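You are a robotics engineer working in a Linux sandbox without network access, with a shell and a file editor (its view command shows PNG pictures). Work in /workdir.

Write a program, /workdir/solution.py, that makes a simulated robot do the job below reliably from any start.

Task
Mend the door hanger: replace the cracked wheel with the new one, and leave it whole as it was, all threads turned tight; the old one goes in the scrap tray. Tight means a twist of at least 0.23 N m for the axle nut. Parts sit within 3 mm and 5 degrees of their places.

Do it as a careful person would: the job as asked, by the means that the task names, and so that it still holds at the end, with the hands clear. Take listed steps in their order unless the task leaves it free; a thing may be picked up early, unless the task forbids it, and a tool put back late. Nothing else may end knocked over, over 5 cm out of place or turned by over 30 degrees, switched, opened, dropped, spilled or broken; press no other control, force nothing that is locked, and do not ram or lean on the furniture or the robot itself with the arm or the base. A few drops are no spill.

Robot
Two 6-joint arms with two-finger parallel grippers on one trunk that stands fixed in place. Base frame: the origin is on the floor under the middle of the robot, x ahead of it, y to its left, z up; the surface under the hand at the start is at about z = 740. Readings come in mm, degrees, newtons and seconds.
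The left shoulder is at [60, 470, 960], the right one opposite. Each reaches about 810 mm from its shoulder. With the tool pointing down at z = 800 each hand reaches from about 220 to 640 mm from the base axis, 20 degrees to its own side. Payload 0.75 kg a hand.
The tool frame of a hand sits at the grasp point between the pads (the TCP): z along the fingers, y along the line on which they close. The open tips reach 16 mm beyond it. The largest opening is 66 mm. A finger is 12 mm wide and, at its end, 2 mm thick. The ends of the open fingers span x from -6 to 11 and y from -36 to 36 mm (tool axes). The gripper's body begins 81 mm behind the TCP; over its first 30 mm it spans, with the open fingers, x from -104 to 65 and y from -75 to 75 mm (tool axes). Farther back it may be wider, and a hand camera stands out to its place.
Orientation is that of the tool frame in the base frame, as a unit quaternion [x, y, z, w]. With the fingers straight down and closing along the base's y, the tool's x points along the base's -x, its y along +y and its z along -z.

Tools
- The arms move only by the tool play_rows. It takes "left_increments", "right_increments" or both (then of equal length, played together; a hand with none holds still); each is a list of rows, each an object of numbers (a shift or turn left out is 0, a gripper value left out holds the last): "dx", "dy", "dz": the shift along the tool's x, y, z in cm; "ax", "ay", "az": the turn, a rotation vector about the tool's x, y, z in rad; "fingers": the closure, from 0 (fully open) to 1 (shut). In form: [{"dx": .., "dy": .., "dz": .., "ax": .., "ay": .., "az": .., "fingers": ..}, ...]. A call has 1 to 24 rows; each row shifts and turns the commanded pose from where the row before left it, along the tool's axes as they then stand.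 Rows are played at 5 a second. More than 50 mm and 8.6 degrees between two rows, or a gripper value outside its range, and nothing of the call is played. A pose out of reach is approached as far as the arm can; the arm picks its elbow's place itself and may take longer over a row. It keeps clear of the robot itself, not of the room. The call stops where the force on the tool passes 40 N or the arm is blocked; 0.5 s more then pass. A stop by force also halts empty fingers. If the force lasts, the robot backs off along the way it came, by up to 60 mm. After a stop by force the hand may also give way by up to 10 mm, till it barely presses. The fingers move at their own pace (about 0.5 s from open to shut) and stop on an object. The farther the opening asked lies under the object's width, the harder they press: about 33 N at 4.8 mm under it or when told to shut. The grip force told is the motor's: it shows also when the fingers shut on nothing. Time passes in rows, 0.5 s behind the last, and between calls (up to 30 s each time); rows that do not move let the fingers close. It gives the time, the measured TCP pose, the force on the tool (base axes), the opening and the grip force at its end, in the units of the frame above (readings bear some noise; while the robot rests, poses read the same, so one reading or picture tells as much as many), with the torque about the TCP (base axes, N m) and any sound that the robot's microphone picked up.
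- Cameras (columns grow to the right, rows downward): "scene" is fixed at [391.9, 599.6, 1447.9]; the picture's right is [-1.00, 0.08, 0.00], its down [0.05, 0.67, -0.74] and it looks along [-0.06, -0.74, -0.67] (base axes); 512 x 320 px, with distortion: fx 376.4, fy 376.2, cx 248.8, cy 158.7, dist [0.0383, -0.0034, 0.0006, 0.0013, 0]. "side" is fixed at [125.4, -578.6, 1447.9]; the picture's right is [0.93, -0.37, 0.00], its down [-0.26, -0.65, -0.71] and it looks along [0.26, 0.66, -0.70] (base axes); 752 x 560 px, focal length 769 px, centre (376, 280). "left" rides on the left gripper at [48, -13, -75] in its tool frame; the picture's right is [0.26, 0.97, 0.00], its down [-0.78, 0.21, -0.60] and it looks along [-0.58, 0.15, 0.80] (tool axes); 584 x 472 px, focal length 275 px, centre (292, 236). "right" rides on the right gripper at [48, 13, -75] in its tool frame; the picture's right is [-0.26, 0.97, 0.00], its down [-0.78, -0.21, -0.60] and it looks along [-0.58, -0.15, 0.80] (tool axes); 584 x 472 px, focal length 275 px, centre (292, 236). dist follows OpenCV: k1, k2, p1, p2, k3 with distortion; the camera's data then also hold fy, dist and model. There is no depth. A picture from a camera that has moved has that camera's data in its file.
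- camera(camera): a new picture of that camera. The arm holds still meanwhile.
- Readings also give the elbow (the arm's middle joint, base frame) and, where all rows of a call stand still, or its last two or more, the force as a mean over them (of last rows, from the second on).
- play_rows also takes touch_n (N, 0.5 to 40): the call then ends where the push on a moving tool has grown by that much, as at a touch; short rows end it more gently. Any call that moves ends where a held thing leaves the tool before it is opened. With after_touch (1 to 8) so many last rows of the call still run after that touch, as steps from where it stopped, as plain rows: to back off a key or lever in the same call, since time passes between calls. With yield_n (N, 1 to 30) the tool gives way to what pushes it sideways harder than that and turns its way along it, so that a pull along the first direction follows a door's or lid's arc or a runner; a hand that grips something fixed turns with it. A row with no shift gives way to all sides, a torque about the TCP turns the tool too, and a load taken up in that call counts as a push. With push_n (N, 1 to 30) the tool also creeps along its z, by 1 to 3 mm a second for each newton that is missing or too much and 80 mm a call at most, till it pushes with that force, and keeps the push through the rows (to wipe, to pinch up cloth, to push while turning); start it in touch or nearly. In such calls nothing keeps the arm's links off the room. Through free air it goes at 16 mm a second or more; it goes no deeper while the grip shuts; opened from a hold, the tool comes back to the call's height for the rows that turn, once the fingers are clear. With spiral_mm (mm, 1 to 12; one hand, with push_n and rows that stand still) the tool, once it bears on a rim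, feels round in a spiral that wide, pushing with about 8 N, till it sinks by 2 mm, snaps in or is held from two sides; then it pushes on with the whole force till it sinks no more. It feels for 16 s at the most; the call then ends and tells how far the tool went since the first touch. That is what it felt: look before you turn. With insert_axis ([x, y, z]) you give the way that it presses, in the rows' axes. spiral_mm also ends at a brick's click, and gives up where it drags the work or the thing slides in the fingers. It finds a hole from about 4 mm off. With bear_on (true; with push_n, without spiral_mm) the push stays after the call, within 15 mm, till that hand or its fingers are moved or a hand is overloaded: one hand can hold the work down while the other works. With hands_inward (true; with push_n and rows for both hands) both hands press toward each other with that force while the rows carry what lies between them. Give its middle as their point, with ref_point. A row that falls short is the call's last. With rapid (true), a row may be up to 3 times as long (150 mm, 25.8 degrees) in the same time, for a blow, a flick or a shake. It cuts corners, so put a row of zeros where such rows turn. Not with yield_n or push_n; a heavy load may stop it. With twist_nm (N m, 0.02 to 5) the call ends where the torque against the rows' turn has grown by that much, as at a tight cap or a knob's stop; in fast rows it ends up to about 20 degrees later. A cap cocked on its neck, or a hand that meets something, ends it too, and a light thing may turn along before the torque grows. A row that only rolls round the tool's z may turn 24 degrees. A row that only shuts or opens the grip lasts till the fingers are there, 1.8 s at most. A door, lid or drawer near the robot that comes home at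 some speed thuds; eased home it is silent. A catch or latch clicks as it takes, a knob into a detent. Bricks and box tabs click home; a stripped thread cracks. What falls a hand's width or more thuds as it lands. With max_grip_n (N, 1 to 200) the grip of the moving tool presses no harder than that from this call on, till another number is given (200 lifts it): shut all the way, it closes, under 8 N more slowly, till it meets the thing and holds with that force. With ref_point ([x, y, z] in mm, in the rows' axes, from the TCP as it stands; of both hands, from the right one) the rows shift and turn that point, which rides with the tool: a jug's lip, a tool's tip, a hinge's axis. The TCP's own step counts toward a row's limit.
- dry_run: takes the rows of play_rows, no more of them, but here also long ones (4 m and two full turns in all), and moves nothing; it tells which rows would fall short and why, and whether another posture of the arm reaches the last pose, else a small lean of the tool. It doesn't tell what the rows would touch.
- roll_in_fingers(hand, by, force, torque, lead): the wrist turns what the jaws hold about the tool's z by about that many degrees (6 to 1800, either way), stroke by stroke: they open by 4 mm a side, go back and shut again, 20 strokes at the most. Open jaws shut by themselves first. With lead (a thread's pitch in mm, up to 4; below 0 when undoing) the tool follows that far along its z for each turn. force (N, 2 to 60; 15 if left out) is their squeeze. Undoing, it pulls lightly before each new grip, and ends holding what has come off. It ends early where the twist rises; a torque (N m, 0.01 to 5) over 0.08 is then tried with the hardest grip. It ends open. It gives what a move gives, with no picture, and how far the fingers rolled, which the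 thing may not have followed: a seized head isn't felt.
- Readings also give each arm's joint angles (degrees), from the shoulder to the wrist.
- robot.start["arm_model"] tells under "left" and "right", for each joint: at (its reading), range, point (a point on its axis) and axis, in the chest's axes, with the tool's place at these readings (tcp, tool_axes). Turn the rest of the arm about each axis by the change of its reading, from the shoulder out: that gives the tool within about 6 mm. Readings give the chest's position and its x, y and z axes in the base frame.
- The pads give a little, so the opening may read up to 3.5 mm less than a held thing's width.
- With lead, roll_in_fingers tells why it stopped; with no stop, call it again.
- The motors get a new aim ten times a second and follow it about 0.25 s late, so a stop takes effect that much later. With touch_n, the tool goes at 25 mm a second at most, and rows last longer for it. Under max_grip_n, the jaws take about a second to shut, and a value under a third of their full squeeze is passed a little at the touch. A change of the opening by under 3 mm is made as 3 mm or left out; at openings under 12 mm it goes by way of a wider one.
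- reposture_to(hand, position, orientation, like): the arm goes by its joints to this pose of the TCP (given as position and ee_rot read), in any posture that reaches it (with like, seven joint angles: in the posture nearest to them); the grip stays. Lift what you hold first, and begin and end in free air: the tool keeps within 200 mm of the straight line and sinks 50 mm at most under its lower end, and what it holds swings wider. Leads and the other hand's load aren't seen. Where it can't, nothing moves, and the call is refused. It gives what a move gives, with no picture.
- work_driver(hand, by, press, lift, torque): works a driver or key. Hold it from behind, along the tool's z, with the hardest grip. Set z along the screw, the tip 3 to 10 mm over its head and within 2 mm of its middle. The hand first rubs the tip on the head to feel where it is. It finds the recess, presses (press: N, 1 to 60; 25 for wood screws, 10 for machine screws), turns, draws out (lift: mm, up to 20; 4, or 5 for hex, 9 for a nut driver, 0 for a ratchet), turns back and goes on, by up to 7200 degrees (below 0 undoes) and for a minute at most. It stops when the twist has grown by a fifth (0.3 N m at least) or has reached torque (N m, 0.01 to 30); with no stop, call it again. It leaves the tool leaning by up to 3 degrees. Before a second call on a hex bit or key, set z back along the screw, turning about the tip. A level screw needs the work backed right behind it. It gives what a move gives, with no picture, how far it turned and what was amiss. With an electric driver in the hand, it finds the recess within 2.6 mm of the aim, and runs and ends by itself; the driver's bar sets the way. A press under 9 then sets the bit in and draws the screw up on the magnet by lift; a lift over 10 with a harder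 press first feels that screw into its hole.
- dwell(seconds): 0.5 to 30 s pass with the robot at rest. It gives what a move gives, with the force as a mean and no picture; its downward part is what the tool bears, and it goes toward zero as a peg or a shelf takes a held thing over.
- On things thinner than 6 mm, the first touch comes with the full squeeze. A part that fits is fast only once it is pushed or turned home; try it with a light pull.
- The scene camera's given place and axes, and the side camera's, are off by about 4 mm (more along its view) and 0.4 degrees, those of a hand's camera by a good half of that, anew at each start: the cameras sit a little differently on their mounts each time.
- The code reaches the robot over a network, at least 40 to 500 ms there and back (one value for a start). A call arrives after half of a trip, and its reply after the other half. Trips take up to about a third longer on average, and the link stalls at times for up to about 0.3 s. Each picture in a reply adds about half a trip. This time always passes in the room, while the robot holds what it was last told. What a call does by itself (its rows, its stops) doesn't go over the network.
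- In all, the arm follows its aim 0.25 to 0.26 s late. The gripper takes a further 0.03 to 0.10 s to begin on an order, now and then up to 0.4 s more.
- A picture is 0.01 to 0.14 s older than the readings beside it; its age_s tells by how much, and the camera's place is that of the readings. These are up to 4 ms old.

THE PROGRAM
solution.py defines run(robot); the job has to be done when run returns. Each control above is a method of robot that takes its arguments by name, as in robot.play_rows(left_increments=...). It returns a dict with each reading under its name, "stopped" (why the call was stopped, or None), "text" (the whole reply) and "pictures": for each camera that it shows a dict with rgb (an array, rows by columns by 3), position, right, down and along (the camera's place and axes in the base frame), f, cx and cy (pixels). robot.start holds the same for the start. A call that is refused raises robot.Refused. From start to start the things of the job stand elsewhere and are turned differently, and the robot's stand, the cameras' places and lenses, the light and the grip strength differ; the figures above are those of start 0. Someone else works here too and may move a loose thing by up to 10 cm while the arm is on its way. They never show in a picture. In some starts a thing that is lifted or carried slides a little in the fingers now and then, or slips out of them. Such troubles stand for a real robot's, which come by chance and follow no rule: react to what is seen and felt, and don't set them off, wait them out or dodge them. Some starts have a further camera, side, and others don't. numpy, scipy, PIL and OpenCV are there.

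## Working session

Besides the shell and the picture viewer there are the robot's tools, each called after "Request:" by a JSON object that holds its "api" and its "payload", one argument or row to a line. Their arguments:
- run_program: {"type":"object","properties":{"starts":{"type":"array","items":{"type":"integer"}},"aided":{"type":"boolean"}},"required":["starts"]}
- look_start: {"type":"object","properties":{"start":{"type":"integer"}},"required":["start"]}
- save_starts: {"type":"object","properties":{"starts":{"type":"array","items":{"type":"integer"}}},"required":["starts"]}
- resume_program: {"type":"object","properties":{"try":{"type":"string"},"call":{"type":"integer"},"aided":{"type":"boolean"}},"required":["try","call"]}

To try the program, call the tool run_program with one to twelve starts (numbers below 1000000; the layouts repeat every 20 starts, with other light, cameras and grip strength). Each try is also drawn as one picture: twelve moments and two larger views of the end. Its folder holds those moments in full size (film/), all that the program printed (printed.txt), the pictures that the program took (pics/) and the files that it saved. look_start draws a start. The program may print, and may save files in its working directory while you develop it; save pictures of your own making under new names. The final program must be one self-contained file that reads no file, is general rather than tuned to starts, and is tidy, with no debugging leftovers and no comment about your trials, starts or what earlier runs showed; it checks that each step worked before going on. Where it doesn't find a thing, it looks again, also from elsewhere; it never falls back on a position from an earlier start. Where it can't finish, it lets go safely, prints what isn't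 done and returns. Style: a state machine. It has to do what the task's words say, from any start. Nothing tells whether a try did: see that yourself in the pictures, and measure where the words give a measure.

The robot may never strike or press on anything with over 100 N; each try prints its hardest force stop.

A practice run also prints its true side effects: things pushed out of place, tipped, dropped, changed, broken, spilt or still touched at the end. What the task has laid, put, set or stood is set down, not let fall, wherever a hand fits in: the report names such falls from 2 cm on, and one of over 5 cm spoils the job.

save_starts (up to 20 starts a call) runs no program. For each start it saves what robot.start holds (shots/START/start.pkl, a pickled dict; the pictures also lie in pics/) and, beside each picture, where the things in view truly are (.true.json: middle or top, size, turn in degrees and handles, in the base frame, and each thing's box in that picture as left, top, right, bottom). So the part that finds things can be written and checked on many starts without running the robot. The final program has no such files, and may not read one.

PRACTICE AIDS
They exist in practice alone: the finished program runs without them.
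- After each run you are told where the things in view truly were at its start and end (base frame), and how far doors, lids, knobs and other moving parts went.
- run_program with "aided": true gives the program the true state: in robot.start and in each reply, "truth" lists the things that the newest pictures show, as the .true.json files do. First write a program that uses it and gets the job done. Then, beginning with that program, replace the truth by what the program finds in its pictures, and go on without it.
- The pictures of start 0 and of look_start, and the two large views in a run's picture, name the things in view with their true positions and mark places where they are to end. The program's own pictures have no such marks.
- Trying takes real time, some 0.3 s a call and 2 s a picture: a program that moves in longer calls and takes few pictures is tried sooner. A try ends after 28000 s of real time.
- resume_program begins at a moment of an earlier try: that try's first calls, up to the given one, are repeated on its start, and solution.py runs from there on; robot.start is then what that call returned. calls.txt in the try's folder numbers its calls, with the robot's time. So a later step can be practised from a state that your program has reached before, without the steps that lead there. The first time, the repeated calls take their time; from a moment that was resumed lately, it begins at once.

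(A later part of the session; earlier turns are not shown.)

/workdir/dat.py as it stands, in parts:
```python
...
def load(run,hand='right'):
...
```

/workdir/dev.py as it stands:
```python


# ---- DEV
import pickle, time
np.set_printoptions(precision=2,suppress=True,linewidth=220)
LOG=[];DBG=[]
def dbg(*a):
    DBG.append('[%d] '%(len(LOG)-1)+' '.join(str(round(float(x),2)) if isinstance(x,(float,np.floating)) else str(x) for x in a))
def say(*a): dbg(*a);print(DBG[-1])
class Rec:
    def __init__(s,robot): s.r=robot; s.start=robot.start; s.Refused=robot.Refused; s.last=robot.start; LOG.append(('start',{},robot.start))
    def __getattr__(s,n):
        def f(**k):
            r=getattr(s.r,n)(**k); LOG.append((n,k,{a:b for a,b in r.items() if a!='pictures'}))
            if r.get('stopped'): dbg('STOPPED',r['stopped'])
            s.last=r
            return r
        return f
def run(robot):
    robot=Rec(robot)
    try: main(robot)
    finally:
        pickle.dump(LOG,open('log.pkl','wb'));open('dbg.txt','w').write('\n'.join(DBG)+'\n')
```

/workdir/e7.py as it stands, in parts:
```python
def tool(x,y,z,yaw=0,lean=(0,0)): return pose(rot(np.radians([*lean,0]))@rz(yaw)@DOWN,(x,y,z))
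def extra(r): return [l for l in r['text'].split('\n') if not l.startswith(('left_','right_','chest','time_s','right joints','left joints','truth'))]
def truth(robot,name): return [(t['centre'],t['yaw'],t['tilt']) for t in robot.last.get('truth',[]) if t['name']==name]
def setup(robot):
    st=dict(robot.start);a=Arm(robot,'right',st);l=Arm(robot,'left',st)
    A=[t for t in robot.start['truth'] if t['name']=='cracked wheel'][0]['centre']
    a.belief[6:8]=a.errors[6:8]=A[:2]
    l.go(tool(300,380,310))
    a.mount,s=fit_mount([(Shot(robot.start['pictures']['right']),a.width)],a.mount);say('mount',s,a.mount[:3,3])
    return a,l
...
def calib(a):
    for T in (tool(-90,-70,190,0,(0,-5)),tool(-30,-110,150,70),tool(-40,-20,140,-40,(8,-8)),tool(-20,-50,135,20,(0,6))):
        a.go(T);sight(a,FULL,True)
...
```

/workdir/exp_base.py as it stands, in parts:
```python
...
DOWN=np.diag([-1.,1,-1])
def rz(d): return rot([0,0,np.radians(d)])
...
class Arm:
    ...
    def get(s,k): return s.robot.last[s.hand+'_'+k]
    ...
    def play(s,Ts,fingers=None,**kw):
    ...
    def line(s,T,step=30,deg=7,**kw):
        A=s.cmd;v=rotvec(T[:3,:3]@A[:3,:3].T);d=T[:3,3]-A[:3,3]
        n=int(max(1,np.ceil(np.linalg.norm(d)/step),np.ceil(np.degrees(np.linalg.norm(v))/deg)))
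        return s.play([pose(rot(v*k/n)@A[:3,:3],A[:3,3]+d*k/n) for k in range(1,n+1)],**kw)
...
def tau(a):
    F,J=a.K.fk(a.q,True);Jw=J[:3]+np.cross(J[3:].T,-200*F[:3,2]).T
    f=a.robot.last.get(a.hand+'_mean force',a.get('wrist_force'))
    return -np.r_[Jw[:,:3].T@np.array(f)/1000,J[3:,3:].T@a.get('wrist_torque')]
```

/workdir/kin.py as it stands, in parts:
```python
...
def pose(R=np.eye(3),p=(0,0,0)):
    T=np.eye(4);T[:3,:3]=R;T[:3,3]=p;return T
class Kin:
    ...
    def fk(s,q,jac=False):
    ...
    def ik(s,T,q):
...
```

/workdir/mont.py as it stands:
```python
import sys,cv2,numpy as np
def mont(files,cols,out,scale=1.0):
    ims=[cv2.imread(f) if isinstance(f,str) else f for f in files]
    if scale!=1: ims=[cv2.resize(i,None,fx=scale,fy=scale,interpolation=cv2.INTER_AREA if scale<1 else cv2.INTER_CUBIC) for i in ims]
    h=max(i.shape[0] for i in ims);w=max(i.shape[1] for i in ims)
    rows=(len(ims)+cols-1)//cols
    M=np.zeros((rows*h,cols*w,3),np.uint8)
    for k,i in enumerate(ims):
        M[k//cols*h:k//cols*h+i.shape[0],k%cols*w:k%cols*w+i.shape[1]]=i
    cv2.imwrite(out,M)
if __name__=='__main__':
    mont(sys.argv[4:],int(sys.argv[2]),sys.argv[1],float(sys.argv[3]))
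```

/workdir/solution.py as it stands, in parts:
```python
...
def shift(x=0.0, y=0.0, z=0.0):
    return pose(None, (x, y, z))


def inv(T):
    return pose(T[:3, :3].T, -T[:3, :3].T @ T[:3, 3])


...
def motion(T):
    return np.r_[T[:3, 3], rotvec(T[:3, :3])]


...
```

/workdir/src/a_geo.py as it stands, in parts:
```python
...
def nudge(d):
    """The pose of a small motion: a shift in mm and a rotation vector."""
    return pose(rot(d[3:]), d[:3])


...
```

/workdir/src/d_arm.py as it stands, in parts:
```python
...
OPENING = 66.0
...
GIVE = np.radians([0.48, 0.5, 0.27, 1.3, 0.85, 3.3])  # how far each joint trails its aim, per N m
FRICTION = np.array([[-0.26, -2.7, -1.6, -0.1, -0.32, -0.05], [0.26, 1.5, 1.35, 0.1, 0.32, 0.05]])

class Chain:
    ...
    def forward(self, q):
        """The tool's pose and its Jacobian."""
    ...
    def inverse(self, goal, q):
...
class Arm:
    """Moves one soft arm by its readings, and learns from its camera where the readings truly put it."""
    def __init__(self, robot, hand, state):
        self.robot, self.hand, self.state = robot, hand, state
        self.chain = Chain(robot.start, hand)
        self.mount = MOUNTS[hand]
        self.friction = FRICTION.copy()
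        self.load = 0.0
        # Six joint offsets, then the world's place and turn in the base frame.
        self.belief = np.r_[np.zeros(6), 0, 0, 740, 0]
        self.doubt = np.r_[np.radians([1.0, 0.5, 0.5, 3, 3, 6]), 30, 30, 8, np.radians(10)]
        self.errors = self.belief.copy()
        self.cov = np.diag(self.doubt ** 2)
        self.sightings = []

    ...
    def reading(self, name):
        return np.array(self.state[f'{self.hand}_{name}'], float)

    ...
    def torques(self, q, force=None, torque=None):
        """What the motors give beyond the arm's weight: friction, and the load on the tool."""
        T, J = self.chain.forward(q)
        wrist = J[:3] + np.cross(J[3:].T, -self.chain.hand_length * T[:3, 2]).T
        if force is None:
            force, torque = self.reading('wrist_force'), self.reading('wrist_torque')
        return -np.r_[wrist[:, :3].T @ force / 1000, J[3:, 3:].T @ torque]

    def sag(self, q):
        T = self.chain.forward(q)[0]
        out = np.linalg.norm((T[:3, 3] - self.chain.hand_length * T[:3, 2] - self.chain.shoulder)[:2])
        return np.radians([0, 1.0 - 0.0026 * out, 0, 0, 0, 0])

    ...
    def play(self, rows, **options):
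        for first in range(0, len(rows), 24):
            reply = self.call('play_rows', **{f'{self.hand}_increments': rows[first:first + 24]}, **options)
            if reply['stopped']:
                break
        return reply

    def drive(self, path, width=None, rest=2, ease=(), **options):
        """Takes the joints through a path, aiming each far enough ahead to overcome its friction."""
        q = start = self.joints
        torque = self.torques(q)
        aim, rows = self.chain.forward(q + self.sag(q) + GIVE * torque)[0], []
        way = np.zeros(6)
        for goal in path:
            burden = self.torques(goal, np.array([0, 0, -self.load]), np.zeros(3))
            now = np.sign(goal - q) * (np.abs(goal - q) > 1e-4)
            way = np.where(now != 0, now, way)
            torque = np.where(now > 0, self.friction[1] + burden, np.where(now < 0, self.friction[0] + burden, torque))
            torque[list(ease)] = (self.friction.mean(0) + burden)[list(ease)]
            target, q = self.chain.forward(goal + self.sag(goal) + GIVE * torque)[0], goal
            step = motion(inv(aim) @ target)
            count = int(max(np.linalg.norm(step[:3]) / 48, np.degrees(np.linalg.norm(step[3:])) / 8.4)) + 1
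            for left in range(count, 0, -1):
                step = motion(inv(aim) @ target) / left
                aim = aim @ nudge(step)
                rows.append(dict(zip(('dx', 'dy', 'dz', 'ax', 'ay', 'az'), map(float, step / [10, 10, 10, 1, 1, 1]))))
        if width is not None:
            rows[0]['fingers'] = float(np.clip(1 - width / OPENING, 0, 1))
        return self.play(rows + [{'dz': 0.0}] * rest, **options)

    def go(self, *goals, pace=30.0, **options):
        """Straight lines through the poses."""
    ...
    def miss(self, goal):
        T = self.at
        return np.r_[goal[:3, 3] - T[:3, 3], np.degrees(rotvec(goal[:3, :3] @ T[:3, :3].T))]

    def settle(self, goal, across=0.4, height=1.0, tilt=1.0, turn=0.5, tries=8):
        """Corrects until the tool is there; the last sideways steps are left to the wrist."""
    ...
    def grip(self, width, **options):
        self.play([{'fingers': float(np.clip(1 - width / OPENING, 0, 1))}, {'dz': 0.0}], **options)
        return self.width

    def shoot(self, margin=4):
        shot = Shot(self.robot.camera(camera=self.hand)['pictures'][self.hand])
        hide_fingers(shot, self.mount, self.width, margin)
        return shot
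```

```bash
cd /workdir && cat runs/010_start0/dbg.txt | cut -c1-190; python3 mont.py v/a.png 3 1 $(ls runs/010_start0/pics/*right.png | tail -6)
```

```text
[1] mount 0.99 [ 51.63  12.27 -78.72]
[3] sight 0.95 346 11397.5 [-1.21 -0.36  0.85] [-1.53 -0.08  0.91] [-0.17 -0.02 -0.01  3.25  0.57  2.96] [ 460.56 -134.8   738.83] 2.95
[5] sight 0.97 464 185.87 [ 1.45  1.62 -0.78] [ 1.25  1.63 -0.39] [-0.11 -0.03  0.09  3.15  0.28  4.9 ] [ 463.52 -136.96  738.88] 0.97
[7] sight 0.95 454 7.87 [ 0.41  0.07 -0.33] [ 0.19  0.24 -0.18] [-0.12 -0.13 -0.04  3.14  0.51  4.84] [ 463.43 -137.07  740.44] 1.07
[9] sight 0.98 382 3.8 [ 0.15 -0.39 -0.47] [-0.02 -0.17 -0.15] [-0.12 -0.08 -0.08  3.16  0.46  4.79] [ 463.65 -136.68  740.31] 1.09
[10]   settle [-2.4  -1.02  1.29  0.2  -0.18 -0.33] [ 0.02 -0.74  1.05  0.08 -0.57  0.32] [-1.13  1.92  1.51 -0.06 -0.33 -0.  ]
[11]   settle [ 0.31 -3.66 -0.96 -0.09 -0.08  0.11] [-0.33 -0.24  0.63 -0.13 -0.4  -0.39] [ 0.82 -3.43  0.37 -0.05  0.02 -0.01]
[12]   settle [ 1.34  1.67  2.73  0.09 -0.32  0.54] [ 0.12 -0.06 -0.47 -0.11  0.22 -0.38] [ 0.07 -3.42  1.09 -0.07 -0.32 -0.  ]
[13]   settle [ 0.36  2.23  1.57  0.26 -0.09  0.24] [ 0.13  0.   -0.34  0.19  0.11 -0.19] [ 0.12 -2.77 -1.83 -0.11  0.33 -0.08]
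[14]   settle [-0.27  0.06 -0.41 -0.02 -0.05  0.06] [ 0.04 -0.02  0.12 -0.05 -0.13 -0.  ] [ 0.17 -3.12 -2.2   0.03  0.35 -0.02]
[15] sight 0.94 426 2.17 [ 0.08  0.04 -0.18] [ 0.01  0.05 -0.03] [-0.12 -0.11 -0.06  3.14  0.45  4.81] [ 463.7  -136.77  740.54] 1.06
[16]   settle [ 2.65  1.12  1.4   0.12 -0.22 -0.36] [-0.05  0.22 -0.7  -0.02  0.23  0.32] [ 0.22  6.86  4.61 -0.26 -0.29 -0.02]
[17]   settle [-5.35 -3.39 -5.89 -0.83  1.1  -0.1 ] [ 0.05  0.23  0.82 -0.12  0.31  0.2 ] [-0.2  -3.5  -2.27 -0.03  0.32  0.01]
[18]   settle [ 1.25  1.14  1.45  0.04 -0.23  0.3 ] [ 0.07  0.03 -0.37 -0.1   0.13 -0.19] [ 0.32  3.72  3.9  -0.26 -0.19 -0.06]
[19]   settle [-2.11 -1.04 -5.14 -0.08 -0.05  0.29] [ 0.07  0.03  1.04 -0.1  -1.07 -0.18] [ 0.2  -0.35 -1.83 -0.04  0.35  0.01]
[20]   settle [-0.25  0.48  1.47  0.08  0.36 -0.18] [-0.05  0.04 -0.39  0.3   0.61  0.  ] [ 0.29  4.02  2.91 -0.09 -0.46 -0.04]
[21]   settle [-0.69 -1.69 -2.55 -0.24  0.02  0.12] [-0.05  0.05  0.45 -0.21 -0.36 -0.07] [ 0.11 -0.77 -1.73  0.09  0.35  0.  ]
[22]   settle [-0.5  -0.42  1.34  0.03  0.13 -0.01] [-0.05 -0.18  0.03  0.1   0.24 -0.08] [-0.2   3.78  2.9  -0.03 -0.47 -0.05]
[23]   settle [-1.08  0.54 -9.55 -0.43  0.49 -0.1 ] [ 0.16  1.12  0.01 -0.11 -0.48  0.31] [-0.34 -3.36  0.04 -0.04  0.21 -0.02]
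[24] False [-0.28 -0.7   1.33 -0.22  0.18 -0.07]
[25] sight 0.93 412 5.43 [ 0.11 -0.18 -0.25] [ 0.06 -0.08 -0.11] [-0.12 -0.13 -0.13  3.17  0.5   4.78] [ 463.8  -136.49  741.11] 1.06
[26] grip 16.1 [-0.57  0.19  1.46 -0.04  0.16 -0.05] 33.1
[27] sight 0.93 400 12.14 [-0.18  0.27 -0.13] [-0.07  0.06  0.01] [-0.12 -0.14 -0.07  3.13  0.44  4.81] [ 463.85 -136.68  740.94] 1.05
[28] roll [ -0.46   0.14   1.47  -0.01   0.19 -14.27] 16.1 [-0.1   0.25 -0.15] []
[29] roll [ -0.53   0.09   1.35  -0.01   0.22 -29.56] 16.1 [ 0.04  0.05 -0.09] []
[30] roll [ -0.46   0.04   1.38   0.01   0.2  -44.57] 16.1 [-0.17  0.31 -0.06] []
[31] roll [ -0.44  -0.05   1.34   0.02   0.22 -59.4 ] 16.1 [-0.07  0.16 -0.07] []
[32] sight 0.88 219 29.87 [-0.39  0.14 -0.11] [-0.06  0.05  0.01] [-0.12 -0.14  0.    3.14  0.36  4.82] [ 463.76 -136.81  740.53] 1.05
[32] [([470.0, -145.0, 826.0], -90.0, 0), ([470.0, -209.0, 826.0], -31.0, 0)]
[33] [   1.76    0.27    0.57   -0.43   -0.29 -178.24] 46.6 ['fingers rolled: -215.0', 'strokes: 6'] 108.8
[34] sight 0.58 325 21.58 [-0.03  0.06 -0.79] [0. 0. 0.] [-0.12 -0.14  0.    3.14  0.36  4.82] [ 463.76 -136.81  740.53] 1.05
[34] [([469.0, -145.0, 826.0], -90.0, 0), ([468.0, -209.0, 827.0], 178.0, 0)]
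[35] STOPPED the force on the tool changed by as much as was asked; the commanded pose is now the measured one
[35] [  -2.61   -0.43    1.06    0.38   -1.07 -168.6 ] 65.8 ['stopped: the force on the tool changed by as much as was asked; the commanded pose is now the measured one', 'fingers rolled: -3
[36] sight 0.6 294 27.12 [-0.23  0.23 -0.25] [0. 0. 0.] [-0.12 -0.14  0.    3.14  0.36  4.82] [ 463.76 -136.81  740.53] 1.05
[36] [([469.0, -145.0, 826.0], -91.0, 0), ([468.0, -209.0, 829.0], 153.0, 0)]
[37] STOPPED the force on the tool changed by as much as was asked; the commanded pose is now the measured one
[37] [ -0.62  -1.76   0.71   0.11   1.9  160.14] 65.8 ['stopped: the force on the tool changed by as much as was asked; the commanded pose is now the measured one', 'fingers rolled: -210.0',
[38] sight 0.64 351 24.16 [ 0.29  0.21 -0.64] [0. 0. 0.] [-0.12 -0.14  0.    3.14  0.36  4.82] [ 463.76 -136.81  740.53] 1.05
[38] [([469.0, -145.0, 826.0], -90.0, 0), ([468.0, -209.0, 829.0], -28.0, 0)]
```

View /workdir/v/a.png

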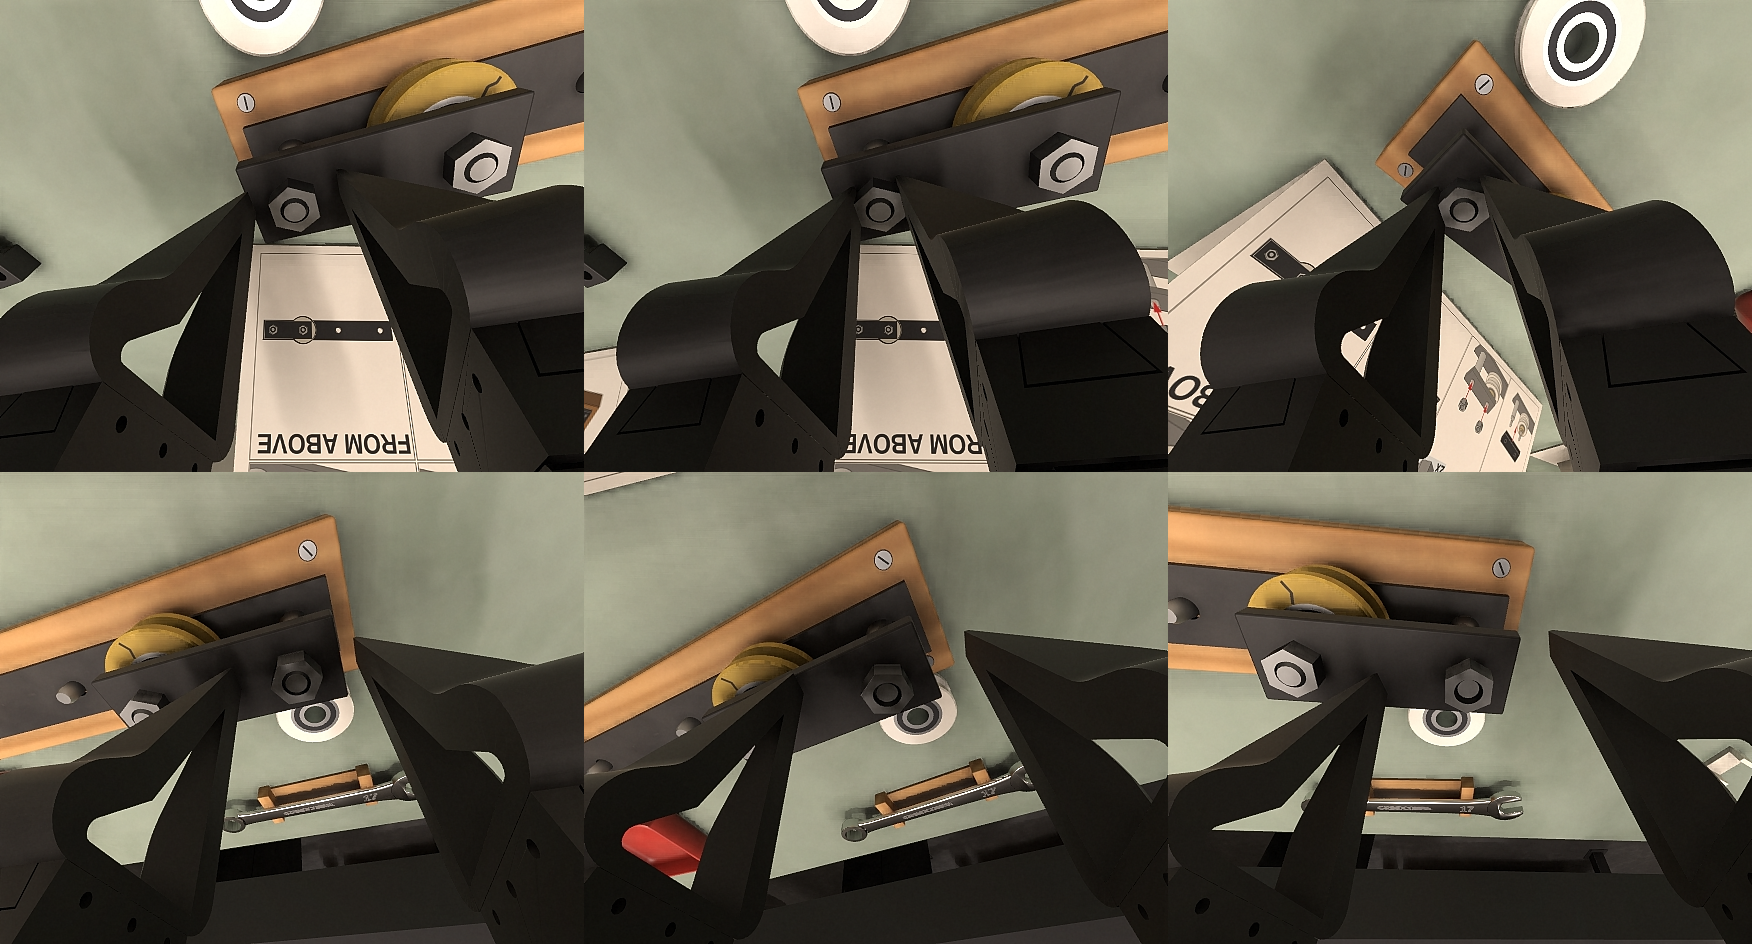

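```bash
cd /workdir && cat > t6.py <<'E'
import sys,glob
exec(''.join(open(f).read() for f in sorted(glob.glob('src/[a-d]_*.py')))+open('dev.py').read())
class R: pass
L=pickle.load(open(f'runs/{sys.argv[1]}/log.pkl','rb'));r=R();r.start=L[0][2];st=dict(r.start);a=Arm(r,'right',st);cmd=a.chain.forward(a.joints)[0]
for i,(n,k,rep) in enumerate(L):
    st.update(rep)
    for row in k.get('right_increments',[]): cmd=cmd@nudge(np.array([row.get(x,0) for x in ('dx','dy','dz','ax','ay','az')])*[10,10,10,1,1,1])
    if 'right_increments' in k and int(sys.argv[2])<=i<=int(sys.argv[3]):
        q=a.joints;qc=a.chain.inverse(cmd,q);t=a.torques(q)
        print(i,rep['time_s'],len(k['right_increments']),np.degrees(q)[:3],'c-q',np.degrees(qc-q),'tau',t[:5],'res',np.degrees(qc-q-a.sag(q)-GIVE*t)[:5],a.reading('wrist_force'))
E
python3 t6.py 010_start0 0 32
```

```text
2 5.7 9 [ 40.31  11.93 100.49] c-q [-0.3   0.31  0.37 -0.42 -0.15  0.03] tau [-0.16  2.15  1.61 -0.1  -0.32] res [-0.22 -0.73 -0.07 -0.29  0.12] [0.1 0.6 5.6]
4 9.7 14 [30.71 21.21 93.21] c-q [-0.16  0.48 -0.24 -0.56 -0.02 -0.09] tau [-0.37  1.4  -1.7   0.09  0.1 ] res [ 0.02 -0.08  0.22 -0.68 -0.1 ] [-11.1  -5.6  -0.6]
6 14.7 18 [40.3  23.3  94.16] c-q [ 0.14  0.61 -0.37 -0.29 -0.19  0.5 ] tau [ 0.19  2.07 -0.91 -0.07 -0.34] res [ 0.05 -0.28 -0.13 -0.2   0.1 ] [-7.7 -7.1  2. ]
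8 18.2 11 [34.98 32.46 78.03] c-q [-0.07  0.83 -0.95 -0.54  0.72  0.06] tau [-0.24  1.46 -1.61 -0.11  0.36] res [ 0.04  0.38 -0.52 -0.4   0.42] [-12.   -7.8  -0.4]
10 20.4 5 [33.74 33.85 80.49] c-q [-0.08  0.08  0.95 -0.48 -0.43  0.73] tau [-1.13  1.92  1.51 -0.06 -0.33] res [ 0.46 -0.61  0.54 -0.4  -0.14] [0.8 3.3 4.4]
11 21.8 3 [34.09 33.35 80.91] c-q [ 0.28 -2.45  1.5  -0.43 -0.79  0.55] tau [ 0.82 -3.43  0.37 -0.05  0.02] res [-0.11 -0.47  1.4  -0.37 -0.81] [11.7  5.9 -4.5]
12 23.1 3 [33.64 33.16 82.01] c-q [-0.12 -2.14  1.29 -0.61 -0.87  0.04] tau [ 0.07 -3.42  1.09 -0.07 -0.32] res [-0.16 -0.17  1.   -0.52 -0.6 ] [14.1  9.2 -3.9]
13 24.5 3 [33.63 33.1  81.88] c-q [ 0.1  -1.79  0.25 -0.46 -0.22 -0.3 ] tau [ 0.12 -2.77 -1.83 -0.11  0.33] res [ 0.04 -0.14  0.74 -0.32 -0.5 ] [-1.2 -1.1 -6. ]
14 25.8 3 [33.72 33.13 81.42] c-q [ 0.21 -1.81  0.43 -0.24 -0.36 -0.22] tau [ 0.17 -3.12 -2.2   0.03  0.35] res [ 0.12  0.01  1.03 -0.27 -0.66] [-1.9 -1.7 -6.9]
16 28.2 6 [33.8  34.23 83.11] c-q [ 0.18  0.78  0.64 -0.44 -0.71  0.12] tau [ 0.22  6.86  4.61 -0.26 -0.29] res [ 0.07 -2.39 -0.6  -0.1  -0.46] [ 4.1  2.2 14.9]
17 29.5 3 [33.7  34.21 81.59] c-q [-0.   -1.74 -0.09 -0.34  0.06  0.53] tau [-0.2  -3.5  -2.27 -0.03  0.32] res [ 0.1   0.28  0.52 -0.3  -0.22] [-1.8 -0.7 -7.5]
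18 30.9 3 [33.68 34.41 82.79] c-q [ 0.28  0.82  0.5  -0.49  0.18  0.45] tau [ 0.32  3.72  3.9  -0.26 -0.19] res [ 0.12 -0.78 -0.55 -0.15  0.34] [9.  5.2 9.3]
19 32.2 3 [33.68 34.41 81.37] c-q [ 0.32 -0.24  0.04 -0.41 -0.46  0.32] tau [ 0.2  -0.35 -1.83 -0.04  0.35] res [ 0.22  0.2   0.53 -0.36 -0.76] [-7.5 -5.5 -2.3]
20 33.6 3 [33.8  34.41 82.8 ] c-q [ 0.29  0.77  0.45 -0.2  -0.41  0.12] tau [ 0.29  4.02  2.91 -0.09 -0.46] res [ 0.15 -0.98 -0.33 -0.08 -0.02] [3.6 1.7 8.9]
21 34.9 3 [33.8  34.39 81.96] c-q [-0.02 -0.45 -0.3  -0.15 -0.12  0.05] tau [ 0.11 -0.77 -1.73  0.09  0.35] res [-0.08  0.2   0.17 -0.27 -0.41] [-6.  -4.3 -2.8]
22 36.3 3 [33.8  34.62 82.38] c-q [-0.26  0.53  0.54 -0.31 -0.43 -0.21] tau [-0.2   3.78  2.9  -0.03 -0.47] res [-0.16 -1.1  -0.25 -0.26 -0.03] [3.6 2.9 8.5]
23 37.6 3 [33.59 33.32 82.4 ] c-q [-0.11 -1.6   0.15 -0.23 -0.26  0.08] tau [-0.34 -3.36  0.04 -0.04  0.21] res [ 0.06  0.34  0.14 -0.18 -0.44] [ 8.5  6.5 -5. ]
24 39.0 3 [33.77 34.5  82.59] c-q [ 0.16  0.81  0.26 -0.41 -0.17  0.41] tau [ 0.38  5.2   3.19 -0.03 -0.54] res [-0.03 -1.53 -0.6  -0.37  0.29] [ 2.   0.4 11. ]
26 40.7 2 [33.74 34.55 82.5 ] c-q [ 0.18  0.76  0.35 -0.22 -0.35  0.32] tau [ 0.31  3.88  0.34 -0.07  0.27] res [ 0.04 -0.92  0.25 -0.13 -0.59] [-8.  -6.1  6.4]
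28 42.6 4 [33.74 34.56 82.5 ] c-q [ 0.18  0.76  0.34 -0.23 -0.35 -0.47] tau [ 0.3   5.47  2.84 -0.12 -0.27] res [ 0.04 -1.71 -0.43 -0.08 -0.12] [-0.4 -1.  11.1]
29 44.2 4 [33.74 34.54 82.5 ] c-q [ 0.19  0.78  0.34 -0.25 -0.33 -0.15] tau [ 0.9   5.04  2.14 -0.1  -0.02] res [-0.24 -1.48 -0.24 -0.12 -0.32] [-1.9 -3.5  9.8]
30 45.7 4 [33.75 34.55 82.5 ] c-q [ 0.19  0.77  0.34 -0.26 -0.34 -0.14] tau [ 0.18  5.2   3.43 -0.05 -0.35] res [ 0.1  -1.56 -0.59 -0.19 -0.04] [ 2.9  1.5 11.2]
31 47.2 4 [33.76 34.54 82.5 ] c-q [ 0.18  0.78  0.33 -0.28 -0.34 -0.31] tau [ 0.47  5.44  2.89 -0.06 -0.17] res [-0.04 -1.68 -0.45 -0.2  -0.19] [ 0.1 -1.1 11.1]
```

```bash
cd /workdir && cat > e6.py <<'E'
def main(robot):
    a=Arm(robot,'right')
    T=pose(DOWN,[400,-250,850]);a.line(T);a.play([T]*4)
    qc=a.K.ik(T,a.q)
    def show(k):
        q=a.q;F,J=a.K.fk(q,True);Jw=J[:3]+np.cross(J[3:].T,-200*F[:3,2]).T
        qe=q+np.radians(tau(a)*[.5,.5,.28,1.2,.85,3.3]+[0,1+.0026*Jw[2,1],0,0,0,0]);E=a.K.fk(qe);Rw=rz(-np.degrees(q[0]))
        print(k,np.degrees(qc-q),tau(a),Rw@(E[:3,3]-T[:3,3]),Rw@(a.T-T)[:3,3])
    d=np.radians([2,-3,-3,2,2,2])
    P=lambda s:[a.K.fk(qc+d*x) for x in s]
    for name,s in dict(one=[0],slow=np.linspace(1,0,14),tiny=[6e-4,5e-4,4e-4,3e-4,2e-4,1e-4,0],geo=[.5,.25,.12,.06,.03,.015,.007,0]).items():
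        for i in range(7):
            a.play(P([1,1,1,*s,0,0,0]));a.play(P([0,0,0]));show(name)
E
cat kin.py exp_base.py e6.py > solution.py
```

```text
(no output)
```

Request:
{"api": "run_program", "payload": {
  "starts": [6],
  "aided": true
}}

```text
start 6: the program ran to its end; ended at 126 s after 58 calls; force stops 0; side effects: none; picture: runs/011_start6/film.png
truly, at the start (base frame, mm): new wheel middle [322.0, -224.0, 751.0], turned 172.0 degrees; cheek plate middle [470.0, -77.0, 818.0], turned -90.0 degrees; axle nut middle [470.0, -45.0, 826.0], turned -90.0 degrees; axle nut middle [470.0, -109.0, 826.0], turned -90.0 degrees; cracked wheel middle [470.0, -45.0, 794.0], turned -90.0 degrees; scrap top [369.0, 194.0, 744.0], turned -99.0 degrees; combination spanner middle [356.0, -43.0, 757.0], turned -60.0 degrees; spanner rest middle [356.0, -43.0, 747.0], turned -60.0 degrees; hanger strap middle [470.0, 7.0, 801.0], turned -90.0 degrees; nylon liner middle [348.0, -370.0, 748.0], turned -115.0 degrees; bolt guide middle [480.0, -360.0, 751.0], turned -84.0 degrees; scrap tray middle [369.0, 194.0, 754.0], turned -99.0 degrees; bolt guide middle [490.0, -425.0, 751.0], turned -94.0 degrees; nylon liner middle [360.0, -445.0, 748.0], turned -75.0 degrees; leaflet middle [727.0, -36.0, 873.0], turned -97.0 degrees; thumb nut middle [267.0, 342.0, 749.0], turned 0.0 degrees
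truly, at the end (base frame, mm): new wheel middle [322.0, -224.0, 751.0], turned 172.0 degrees; cheek plate middle [470.0, -77.0, 818.0], turned -90.0 degrees; axle nut middle [470.0, -45.0, 826.0], turned -90.0 degrees; axle nut middle [470.0, -109.0, 826.0], turned -90.0 degrees; cracked wheel middle [470.0, -45.0, 794.0], turned -90.0 degrees; scrap top [369.0, 194.0, 744.0], turned -99.0 degrees; bolt guide middle [480.0, -360.0, 751.0], turned -84.0 degrees; nylon liner middle [348.0, -370.0, 748.0], turned -115.0 degrees; combination spanner middle [356.0, -43.0, 757.0], turned -60.0 degrees; bolt guide middle [490.0, -425.0, 751.0], turned -94.0 degrees; spanner rest middle [356.0, -43.0, 747.0], turned -60.0 degrees; nylon liner middle [360.0, -445.0, 748.0], turned -75.0 degrees; hanger strap middle [470.0, 7.0, 801.0], turned -90.0 degrees; scrap tray middle [369.0, 194.0, 754.0], turned -99.0 degrees; leaflet middle [727.0, -36.0, 873.0], turned -97.0 degrees; thumb nut middle [267.0, 342.0, 749.0], turned 0.0 degrees
2.13 -0.1 ] [2.24 3.43 8.4 ]
slow [-0.21  0.69  0.49 -0.33 -0.06  0.23] [-0.05  1.62  1.04 -0.05 -0.04 -0.07] [1.06 2.04 0.35] [4.19 2.4  7.  ]
slow [ 0.03  1.15 -0.05 -0.26 -0.02  0.05] [-0.05  1.64  0.62  0.04  0.07  0.  ] [-0.98  0.48  1.69] [1.77 0.52 7.9 ]
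slow [-0.08  1.03  0.12 -0.59  0.13  0.35] [-0.19  1.61  0.84 -0.04 -0.02 -0.04] [0.31 1.43 1.47] [3.13 2.26 7.9 ]
slow [-0.12  0.91  0.55 -0.37 -0.43 -0.04] [-0.13  1.88  1.75 -0.04 -0.33 -0.01] [-0.1   1.28  0.39] [3.72 1.87 8.8 ]
slow [-0.02  1.36  0.06 -0.47 -0.09  0.14] [-0.27  1.57  1.14 -0.02 -0.03 -0.03] [-0.76  0.45  3.27] [2.5  1.48 9.9 ]
slow [-0.22  1.3   0.43 -0.15 -0.45 -0.04] [-0.25  1.47  0.85  0.06  0.01  0.  ] [0.78 1.28 5.18] [ 3.56  1.98 11.1 ]
slow [-0.09  1.3  -0.   -0.46  0.14  0.37] [-0.21  1.67  1.   -0.03  0.02 -0.03] [-0.43  1.16  2.38] [2.83 1.98 9.2 ]
tiny [ 0.08  1.1   0.41 -0.48 -0.46  0.35] [-0.22  1.82  1.56 -0.06 -0.32 -0.04] [-0.39 -0.18  1.58] [3.01 0.79 9.6 ]
tiny [ 0.01  1.34  0.36 -0.42 -0.48  0.24] [-0.23  1.57  1.    0.07 -0.04  0.01] [0.14 0.53 4.66] [ 3.09  1.1  11.1 ]
tiny [ 0.04  0.82  0.71 -0.38 -0.64  0.35] [-0.15  1.24 -0.32 -0.05  0.33  0.  ] [2.45 0.14 5.27] [3.87 0.83 8.9 ]
tiny [-0.    1.62  0.53 -0.39 -1.04  0.34] [-0.14  1.91  1.61 -0.06 -0.33 -0.01] [-0.83  0.42  5.41] [ 2.65  1.15 13.8 ]
tiny [ 0.2   1.21  0.72 -0.39 -0.77  0.43] [-0.07  1.52  0.94 -0.09 -0.04 -0.06] [ 1.32 -0.8   5.49] [ 4.11 -0.26 11.7 ]
tiny [ 0.46  0.77  1.01 -0.8  -0.45  0.71] [-0.2   1.8   1.51 -0.13 -0.33 -0.08] [ 3.04 -2.13  2.01] [ 6.29 -0.92  9.9 ]
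tiny [ 0.22  1.1   0.02 -0.72  0.01  0.53] [-0.16  1.78  1.53 -0.07 -0.31 -0.05] [-1.18 -0.34  0.07] [2.21 0.48 7.9 ]
geo [-0.09  1.07  0.35 -0.48 -0.22  0.05] [-0.22  1.68  1.48  0.   -0.17  0.01] [-0.12  1.27  1.71] [3.47 2.04 9.1 ]
geo [-0.16  1.13  0.32 -0.37 -0.32  0.04] [-0.04  1.26  0.17  0.01  0.2   0.02] [1.05 2.14 5.08] [3.   2.22 9.4 ]
geo [-0.02  1.26  0.37 -0.58 -0.39  0.22] [ 0.17  1.55  0.86 -0.01 -0.03  0.01] [0.57 2.37 4.39] [ 3.3   1.79 10.6 ]
geo [-0.39  1.2   0.42 -0.28 -0.45 -0.4 ] [-0.02  1.32  0.54 -0.03  0.14  0.01] [0.85 3.41 5.31] [ 3.3   3.57 10.3 ]
geo [-0.2   1.35  0.33 -0.39 -0.47  0.03] [ 0.08  1.71  1.24 -0.1  -0.27 -0.03] [0.08 2.45 3.76] [ 2.94  2.5  11.  ]
geo [-0.17  1.34  0.35 -0.58 -0.46  0.15] [-0.21  1.4   1.29  0.02 -0.06 -0.  ] [-0.18  2.22  4.82] [ 3.08  2.89 11.  ]
geo [-0.27  1.25  0.44 -0.39 -0.35 -0.16] [-0.21  1.47  0.78 -0.01  0.06  0.  ] [1.1  2.32 4.97] [ 3.91  3.06 10.8 ]
```

```bash
cd /workdir && head -16 runs/011_start6/printed.txt
```

```text
one [ 0.08  0.94  0.25 -0.57 -0.18  0.26] [-0.3   1.81  1.71 -0.08 -0.34 -0.08] [-0.93 -0.26 -0.38] [2.73 1.1  7.8 ]
one [-0.02  1.1   0.22 -0.4  -0.26  0.06] [-0.2   1.85  1.42 -0.07 -0.24 -0.1 ] [-0.91  0.39  0.88] [2.53 1.34 8.8 ]
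one [ 0.41  1.62 -0.5  -0.69  0.16  0.51] [-0.15  1.87  1.76 -0.08 -0.33 -0.03] [-3.47 -1.74  0.9 ] [ 0.35 -0.94  9.3 ]
one [ 0.11  0.87 -0.07 -0.59  0.34  0.12] [-0.2   1.86  1.8  -0.06 -0.34 -0.05] [-1.51  0.02 -2.51] [2.4  0.95 5.9 ]
one [-0.35  0.9   0.09 -0.39  0.13 -0.04] [-0.2   1.35  0.77 -0.02  0.1  -0.02] [-0.09  2.81  1.41] [2.72 3.6  6.8 ]
one [-0.47  1.34 -0.19 -0.49  0.1  -0.38] [-0.12  1.89  1.85 -0.03 -0.32 -0.06] [-2.46  4.19  0.07] [1.55 4.72 8.7 ]
one [-0.28  1.19 -0.01 -0.5   0.03 -0.19] [-0.32  1.89  1.77 -0.04 -0.35 -0.04] [-1.53  2.13 -0.1 ] [2.24 3.43 8.4 ]
slow [-0.21  0.69  0.49 -0.33 -0.06  0.23] [-0.05  1.62  1.04 -0.05 -0.04 -0.07] [1.06 2.04 0.35] [4.19 2.4  7.  ]
slow [ 0.03  1.15 -0.05 -0.26 -0.02  0.05] [-0.05  1.64  0.62  0.04  0.07  0.  ] [-0.98  0.48  1.69] [1.77 0.52 7.9 ]
slow [-0.08  1.03  0.12 -0.59  0.13  0.35] [-0.19  1.61  0.84 -0.04 -0.02 -0.04] [0.31 1.43 1.47] [3.13 2.26 7.9 ]
slow [-0.12  0.91  0.55 -0.37 -0.43 -0.04] [-0.13  1.88  1.75 -0.04 -0.33 -0.01] [-0.1   1.28  0.39] [3.72 1.87 8.8 ]
slow [-0.02  1.36  0.06 -0.47 -0.09  0.14] [-0.27  1.57  1.14 -0.02 -0.03 -0.03] [-0.76  0.45  3.27] [2.5  1.48 9.9 ]
slow [-0.22  1.3   0.43 -0.15 -0.45 -0.04] [-0.25  1.47  0.85  0.06  0.01  0.  ] [0.78 1.28 5.18] [ 3.56  1.98 11.1 ]
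slow [-0.09  1.3  -0.   -0.46  0.14  0.37] [-0.21  1.67  1.   -0.03  0.02 -0.03] [-0.43  1.16  2.38] [2.83 1.98 9.2 ]
tiny [ 0.08  1.1   0.41 -0.48 -0.46  0.35] [-0.22  1.82  1.56 -0.06 -0.32 -0.04] [-0.39 -0.18  1.58] [3.01 0.79 9.6 ]
tiny [ 0.01  1.34  0.36 -0.42 -0.48  0.24] [-0.23  1.57  1.    0.07 -0.04  0.01] [0.14 0.53 4.66] [ 3.09  1.1  11.1 ]
```

```bash
cd /workdir && python3 - <<'E'
s=open('src/d_arm.py').read()
a=s.index('    def drive(');b=s.index('    def go(')
s=s[:a]+'''    def band(self, q):
        """The motor torques at which each joint begins to slide, backward and forward."""
        return self.friction + self.torques(q, np.array([0, 0, -self.load]), np.zeros(3))

    def strain(self, q):
        """The motor torques. Beyond the friction they count only as far as the aim bears them out."""
        felt, band = self.torques(q), self.band(q)
        free = np.clip(felt, *(band + 0.15 * self.friction))
        asked = (self.aim - q - self.sag(q)) / GIVE if self.aim is not None else free
        return np.median([felt, free, asked], axis=0)

    def drive(self, path, width=None, rest=2, ease=(), **options):
        """Takes the joints through a path, aiming each far enough ahead to overcome its friction."""
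        q = self.joints
        torque = self.strain(q)
        aim, rows = self.chain.forward(q + self.sag(q) + GIVE * torque)[0], []
        for goal in path:
            band, way = self.band(goal), np.clip((goal - q) / STILL, -1, 1)
            torque = np.clip(torque, *(band - 0.3 * self.friction))
            torque = torque + np.abs(way) * (np.where(way > 0, band[1], band[0]) - torque)
            torque[list(ease)] = band.mean(0)[list(ease)]
            self.aim = goal + self.sag(goal) + GIVE * torque
            target, q = self.chain.forward(self.aim)[0], goal
            step = motion(inv(aim) @ target)
            count = int(max(np.linalg.norm(step[:3]) / 48, np.degrees(np.linalg.norm(step[3:])) / 8.4)) + 1
            for left in range(count, 0, -1):
                step = motion(inv(aim) @ target) / left
                aim = aim @ nudge(step)
                rows.append(dict(zip(('dx', 'dy', 'dz', 'ax', 'ay', 'az'), map(float, step / [10, 10, 10, 1, 1, 1]))))
        if width is not None:
            rows[0]['fingers'] = float(np.clip(1 - width / OPENING, 0, 1))
        return self.play(rows + [{'dz': 0.0}] * rest, **options)

    def roll(self, deg, pace=23.0, **options):
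        """Turns the last joint alone; anticlockwise as seen from behind the hand counts positive."""
        count = int(abs(deg) / pace) + 1
        if self.aim is not None:
            self.aim[5] -= np.radians(deg)
        return self.play([{'az': float(-np.radians(deg) / count)}] * count + [{'dz': 0.0}], **options)

'''+s[b:]
s=s.replace("""            if reply['stopped']:
                break""","""            if reply['stopped']:
                self.aim = None
                break""")
s=s.replace("        self.load = 0.0\n","        self.load = 0.0\n        self.aim = None\n")
s=s.replace("FRICTION = np.array([[-0.26, -2.7, -1.6, -0.1, -0.32, -0.05], [0.26, 1.5, 1.35, 0.1, 0.32, 0.05]])","FRICTION = np.array([[-0.22, -2.8, -1.55, -0.08, -0.28, -0.05], [0.22, 1.55, 1.3, 0.08, 0.28, 0.05]])\nSTILL = np.radians([0.03, 0.08, 0.08, 0.04, 0.04, 0.15])  # smaller joint steps are not worth a full push")
open('src/d_arm.py','w').write(s)
s=open('e7.py').read()
s=s[:s.index('def main')]
open('ecom.py','w').write(s)
E
cat > e8.py <<'E'
def main(robot):
    a,l=setup(robot);calib(a)
    pickle.dump((a.errors,a.mount,a.cov),open('cal.pkl','wb'))
    a.go(tool(0,-64,112,-60),width=32);a.settle(tool(0,-64,110,-60),1,2)
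    for i in range(14):
        G=tool(0,-64,100.5+.75*i,-60);ok=a.settle(G,across=1,height=1.2,turn=2);m=a.miss(G)
        w=a.grip(0);a.roll(180);p=a.at
        t0=truth(robot,'axle nut')[1:]
        if i>=6:
            a.go(shift(0,0,5)@p)
        say(i,ok,m[:3],w,a.width,p[:3,3],t0,'pull',(a.at-p)[:3,3],a.reading('wrist_force'),truth(robot,'axle nut')[1:],truth(robot,'hanger strap'),extra(robot.last))
        if i>=6:
            a.shoot()
            if truth(robot,'axle nut')[1][0][2]>837: break
            a.go(p)
        a.grip(32);a.roll(-180)
E
cat src/[a-d]_*.py dev.py ecom.py e8.py > solution.py
```

```text
(no output)
```

Request:
{"api": "run_program", "payload": {
  "starts": [0],
  "aided": true
}}

```text
start 0: the program ran to its end; ended at 165 s after 100 calls; force stops 0; side effects: hr nut1 is still touched; picture: runs/012_start0/film.png
truly, at the start (base frame, mm): new wheel middle [397.0, -204.0, 751.0], turned 19.0 degrees; cheek plate middle [470.0, -177.0, 818.0], turned -90.0 degrees; axle nut middle [470.0, -145.0, 826.0], turned -90.0 degrees; axle nut middle [470.0, -209.0, 826.0], turned -90.0 degrees; cracked wheel middle [470.0, -145.0, 794.0], turned -90.0 degrees; scrap top [355.0, 138.0, 744.0], turned -96.0 degrees; scrap tray middle [355.0, 138.0, 754.0], turned -96.0 degrees; star knob middle [340.0, 249.0, 754.0], turned 0.0 degrees; thumb nut middle [267.0, 242.0, 749.0], turned 0.0 degrees; brass liner middle [420.0, 259.0, 762.0], turned 0.0 degrees; drill bushing middle [480.0, 259.0, 763.0], turned 0.0 degrees; hanger strap middle [470.0, -93.0, 801.0], turned -90.0 degrees; brass liner middle [420.0, 321.0, 762.0], turned 0.0 degrees; star knob middle [340.0, 329.0, 754.0], turned 0.0 degrees;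 thick washer middle [270.0, 305.0, 744.0], turned 0.0 degrees; stop pin middle [540.0, 259.0, 772.0], turned 0.0 degrees
truly, at the end (base frame, mm): new wheel middle [397.0, -204.0, 751.0], turned 19.0 degrees; cheek plate middle [469.0, -177.0, 818.0], turned -90.0 degrees; axle nut middle [470.0, -145.0, 826.0], turned -90.0 degrees; axle nut middle [471.0, -209.0, 849.0], turned -90.0 degrees; cracked wheel middle [469.0, -146.0, 794.0], turned -91.0 degrees; scrap top [355.0, 138.0, 744.0], turned -96.0 degrees; hanger strap middle [470.0, -93.0, 801.0], turned -90.0 degrees; combination spanner middle [283.0, -180.0, 757.0], turned -88.0 degrees; spanner rest middle [283.0, -180.0, 747.0], turned -88.0 degrees; leaflet middle [692.0, -88.0, 873.0], turned -106.0 degrees; bolt guide middle [480.0, -460.0, 751.0], turned -84.0 degrees; star knob middle [340.0, 329.0, 754.0], turned 0.0 degrees; keeper bar middle [305.0, 445.0, 751.0], turned -78.0 degrees; thick washer middle [270.0, 365.0, 744.0], turned 0.0 degrees; nylon liner middle [348.0, -470.0, 748.0], turned -115.0 degrees; brass liner middle [420.0, 321.0, 762.0], turned 0.0 degrees
7.0], 90.0, 0)] pull [0. 0. 0.] [13.8  9.6  0.7] [([470.0, -209.0, 827.0], 90.0, 0)] [([470.0, -92.0, 801.0], -90.0, 0)] []
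[22] 1 True [ 0.2  -0.38 -0.82] 16.1 16.1 [  0.65 -64.47 102.79] [([470.0, -209.0, 828.0], -91.0, 0)] pull [0. 0. 0.] [ 3.5  2.2 -0.5] [([470.0, -209.0, 828.0], -91.0, 0)] [([470.0, -93.0, 801.0], -90.0, 0)] []
[26] 2 True [-0.42 -0.41 -1.17] 16.1 16.1 [  1.18 -64.2  103.91] [([471.0, -209.0, 828.0], 90.0, 0)] pull [0. 0. 0.] [-1.4 -0.3  0.2] [([471.0, -209.0, 828.0], 90.0, 0)] [([470.0, -92.0, 801.0], -90.0, 0)] []
[36] 3 True [ 0.53 -0.24 -0.73] 16.1 16.1 [  0.28 -64.86 104.65] [([470.0, -209.0, 829.0], -91.0, 0)] pull [0. 0. 0.] [-2.1 -2.3 -1.1] [([470.0, -209.0, 829.0], -91.0, 0)] [([470.0, -93.0, 801.0], -90.0, 0)] []
[45] 4 True [0.78 0.24 0.08] 16.1 16.1 [  0.57 -64.84 105.07] [([470.0, -209.0, 830.0], 89.0, 0)] pull [0. 0. 0.] [ 2.3  0.7 -1.9] [([470.0, -209.0, 830.0], 89.0, 0)] [([470.0, -93.0, 801.0], -90.0, 0)] []
[50] 5 True [-0.21 -0.06  0.3 ] 16.1 16.1 [  0.32 -64.38 104.46] [([470.0, -209.0, 831.0], -91.0, 0)] pull [0. 0. 0.] [ 4.6  2.  10.2] [([470.0, -209.0, 831.0], -91.0, 0)] [([470.0, -93.0, 801.0], -90.0, 0)] []
[56] 6 True [ 0.21  0.76 -0.26] 16.1 16.1 [ -0.14 -64.07 106.4 ] [([470.0, -209.0, 831.0], 89.0, 0)] pull [-0.12  0.71  2.25] [  0.6   1.6 -15.6] [([470.0, -209.0, 834.0], 89.0, 0)] [([470.0, -93.0, 802.0], -90.0, 1)] []
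[65] 7 True [ 0.31  0.11 -0.44] 16.1 16.1 [  0.96 -64.83 106.64] [([470.0, -209.0, 832.0], -91.0, 0)] pull [-1.66 -0.11  0.88] [ -0.7   0.4 -13.5] [([468.0, -209.0, 833.0], -90.0, 0)] [([469.0, -93.0, 801.0], -90.0, 0)] []
[73] 8 True [-0.66  0.55 -0.49] 16.1 16.1 [  0.08 -64.17 107.35] [([470.0, -209.0, 833.0], 89.0, 0)] pull [-1.8   0.63  2.96] [ -2.3  -0.3 -13.8] [([468.0, -209.0, 836.0], 89.0, 1)] [([469.0, -93.0, 802.0], -91.0, 1)] []
[83] 9 True [ 0.64 -0.05 -0.33] 16.1 16.1 [  0.29 -64.97 108.57] [([469.0, -209.0, 834.0], -91.0, 0)] pull [0.16 0.98 3.64] [ -1.6  -3.6 -12.6] [([470.0, -208.0, 837.0], -91.0, 1)] [([470.0, -92.0, 803.0], -90.0, 1)] []
[91] 10 True [-0.66  0.61  0.46] 16.1 16.1 [ -0.73 -63.49 108.21] [([469.0, -209.0, 834.0], 90.0, 0)] pull [-1.06  0.05  1.07] [ -0.4   1.8 -14. ] [([468.0, -209.0, 835.0], 90.0, 0)] [([469.0, -93.0, 801.0], -91.0, 0)] []
[99] 11 True [-0.58  0.7   0.02] 16.1 16.1 [ -0.83 -64.36 110.02] [([469.0, -210.0, 836.0], -90.0, 1)] pull [ 1.83  0.56 12.73] [ 7.1  3.5 -4.4] [([471.0, -209.0, 848.0], -90.0, 2)] [([470.0, -93.0, 801.0], -90.0, 0)] []
```

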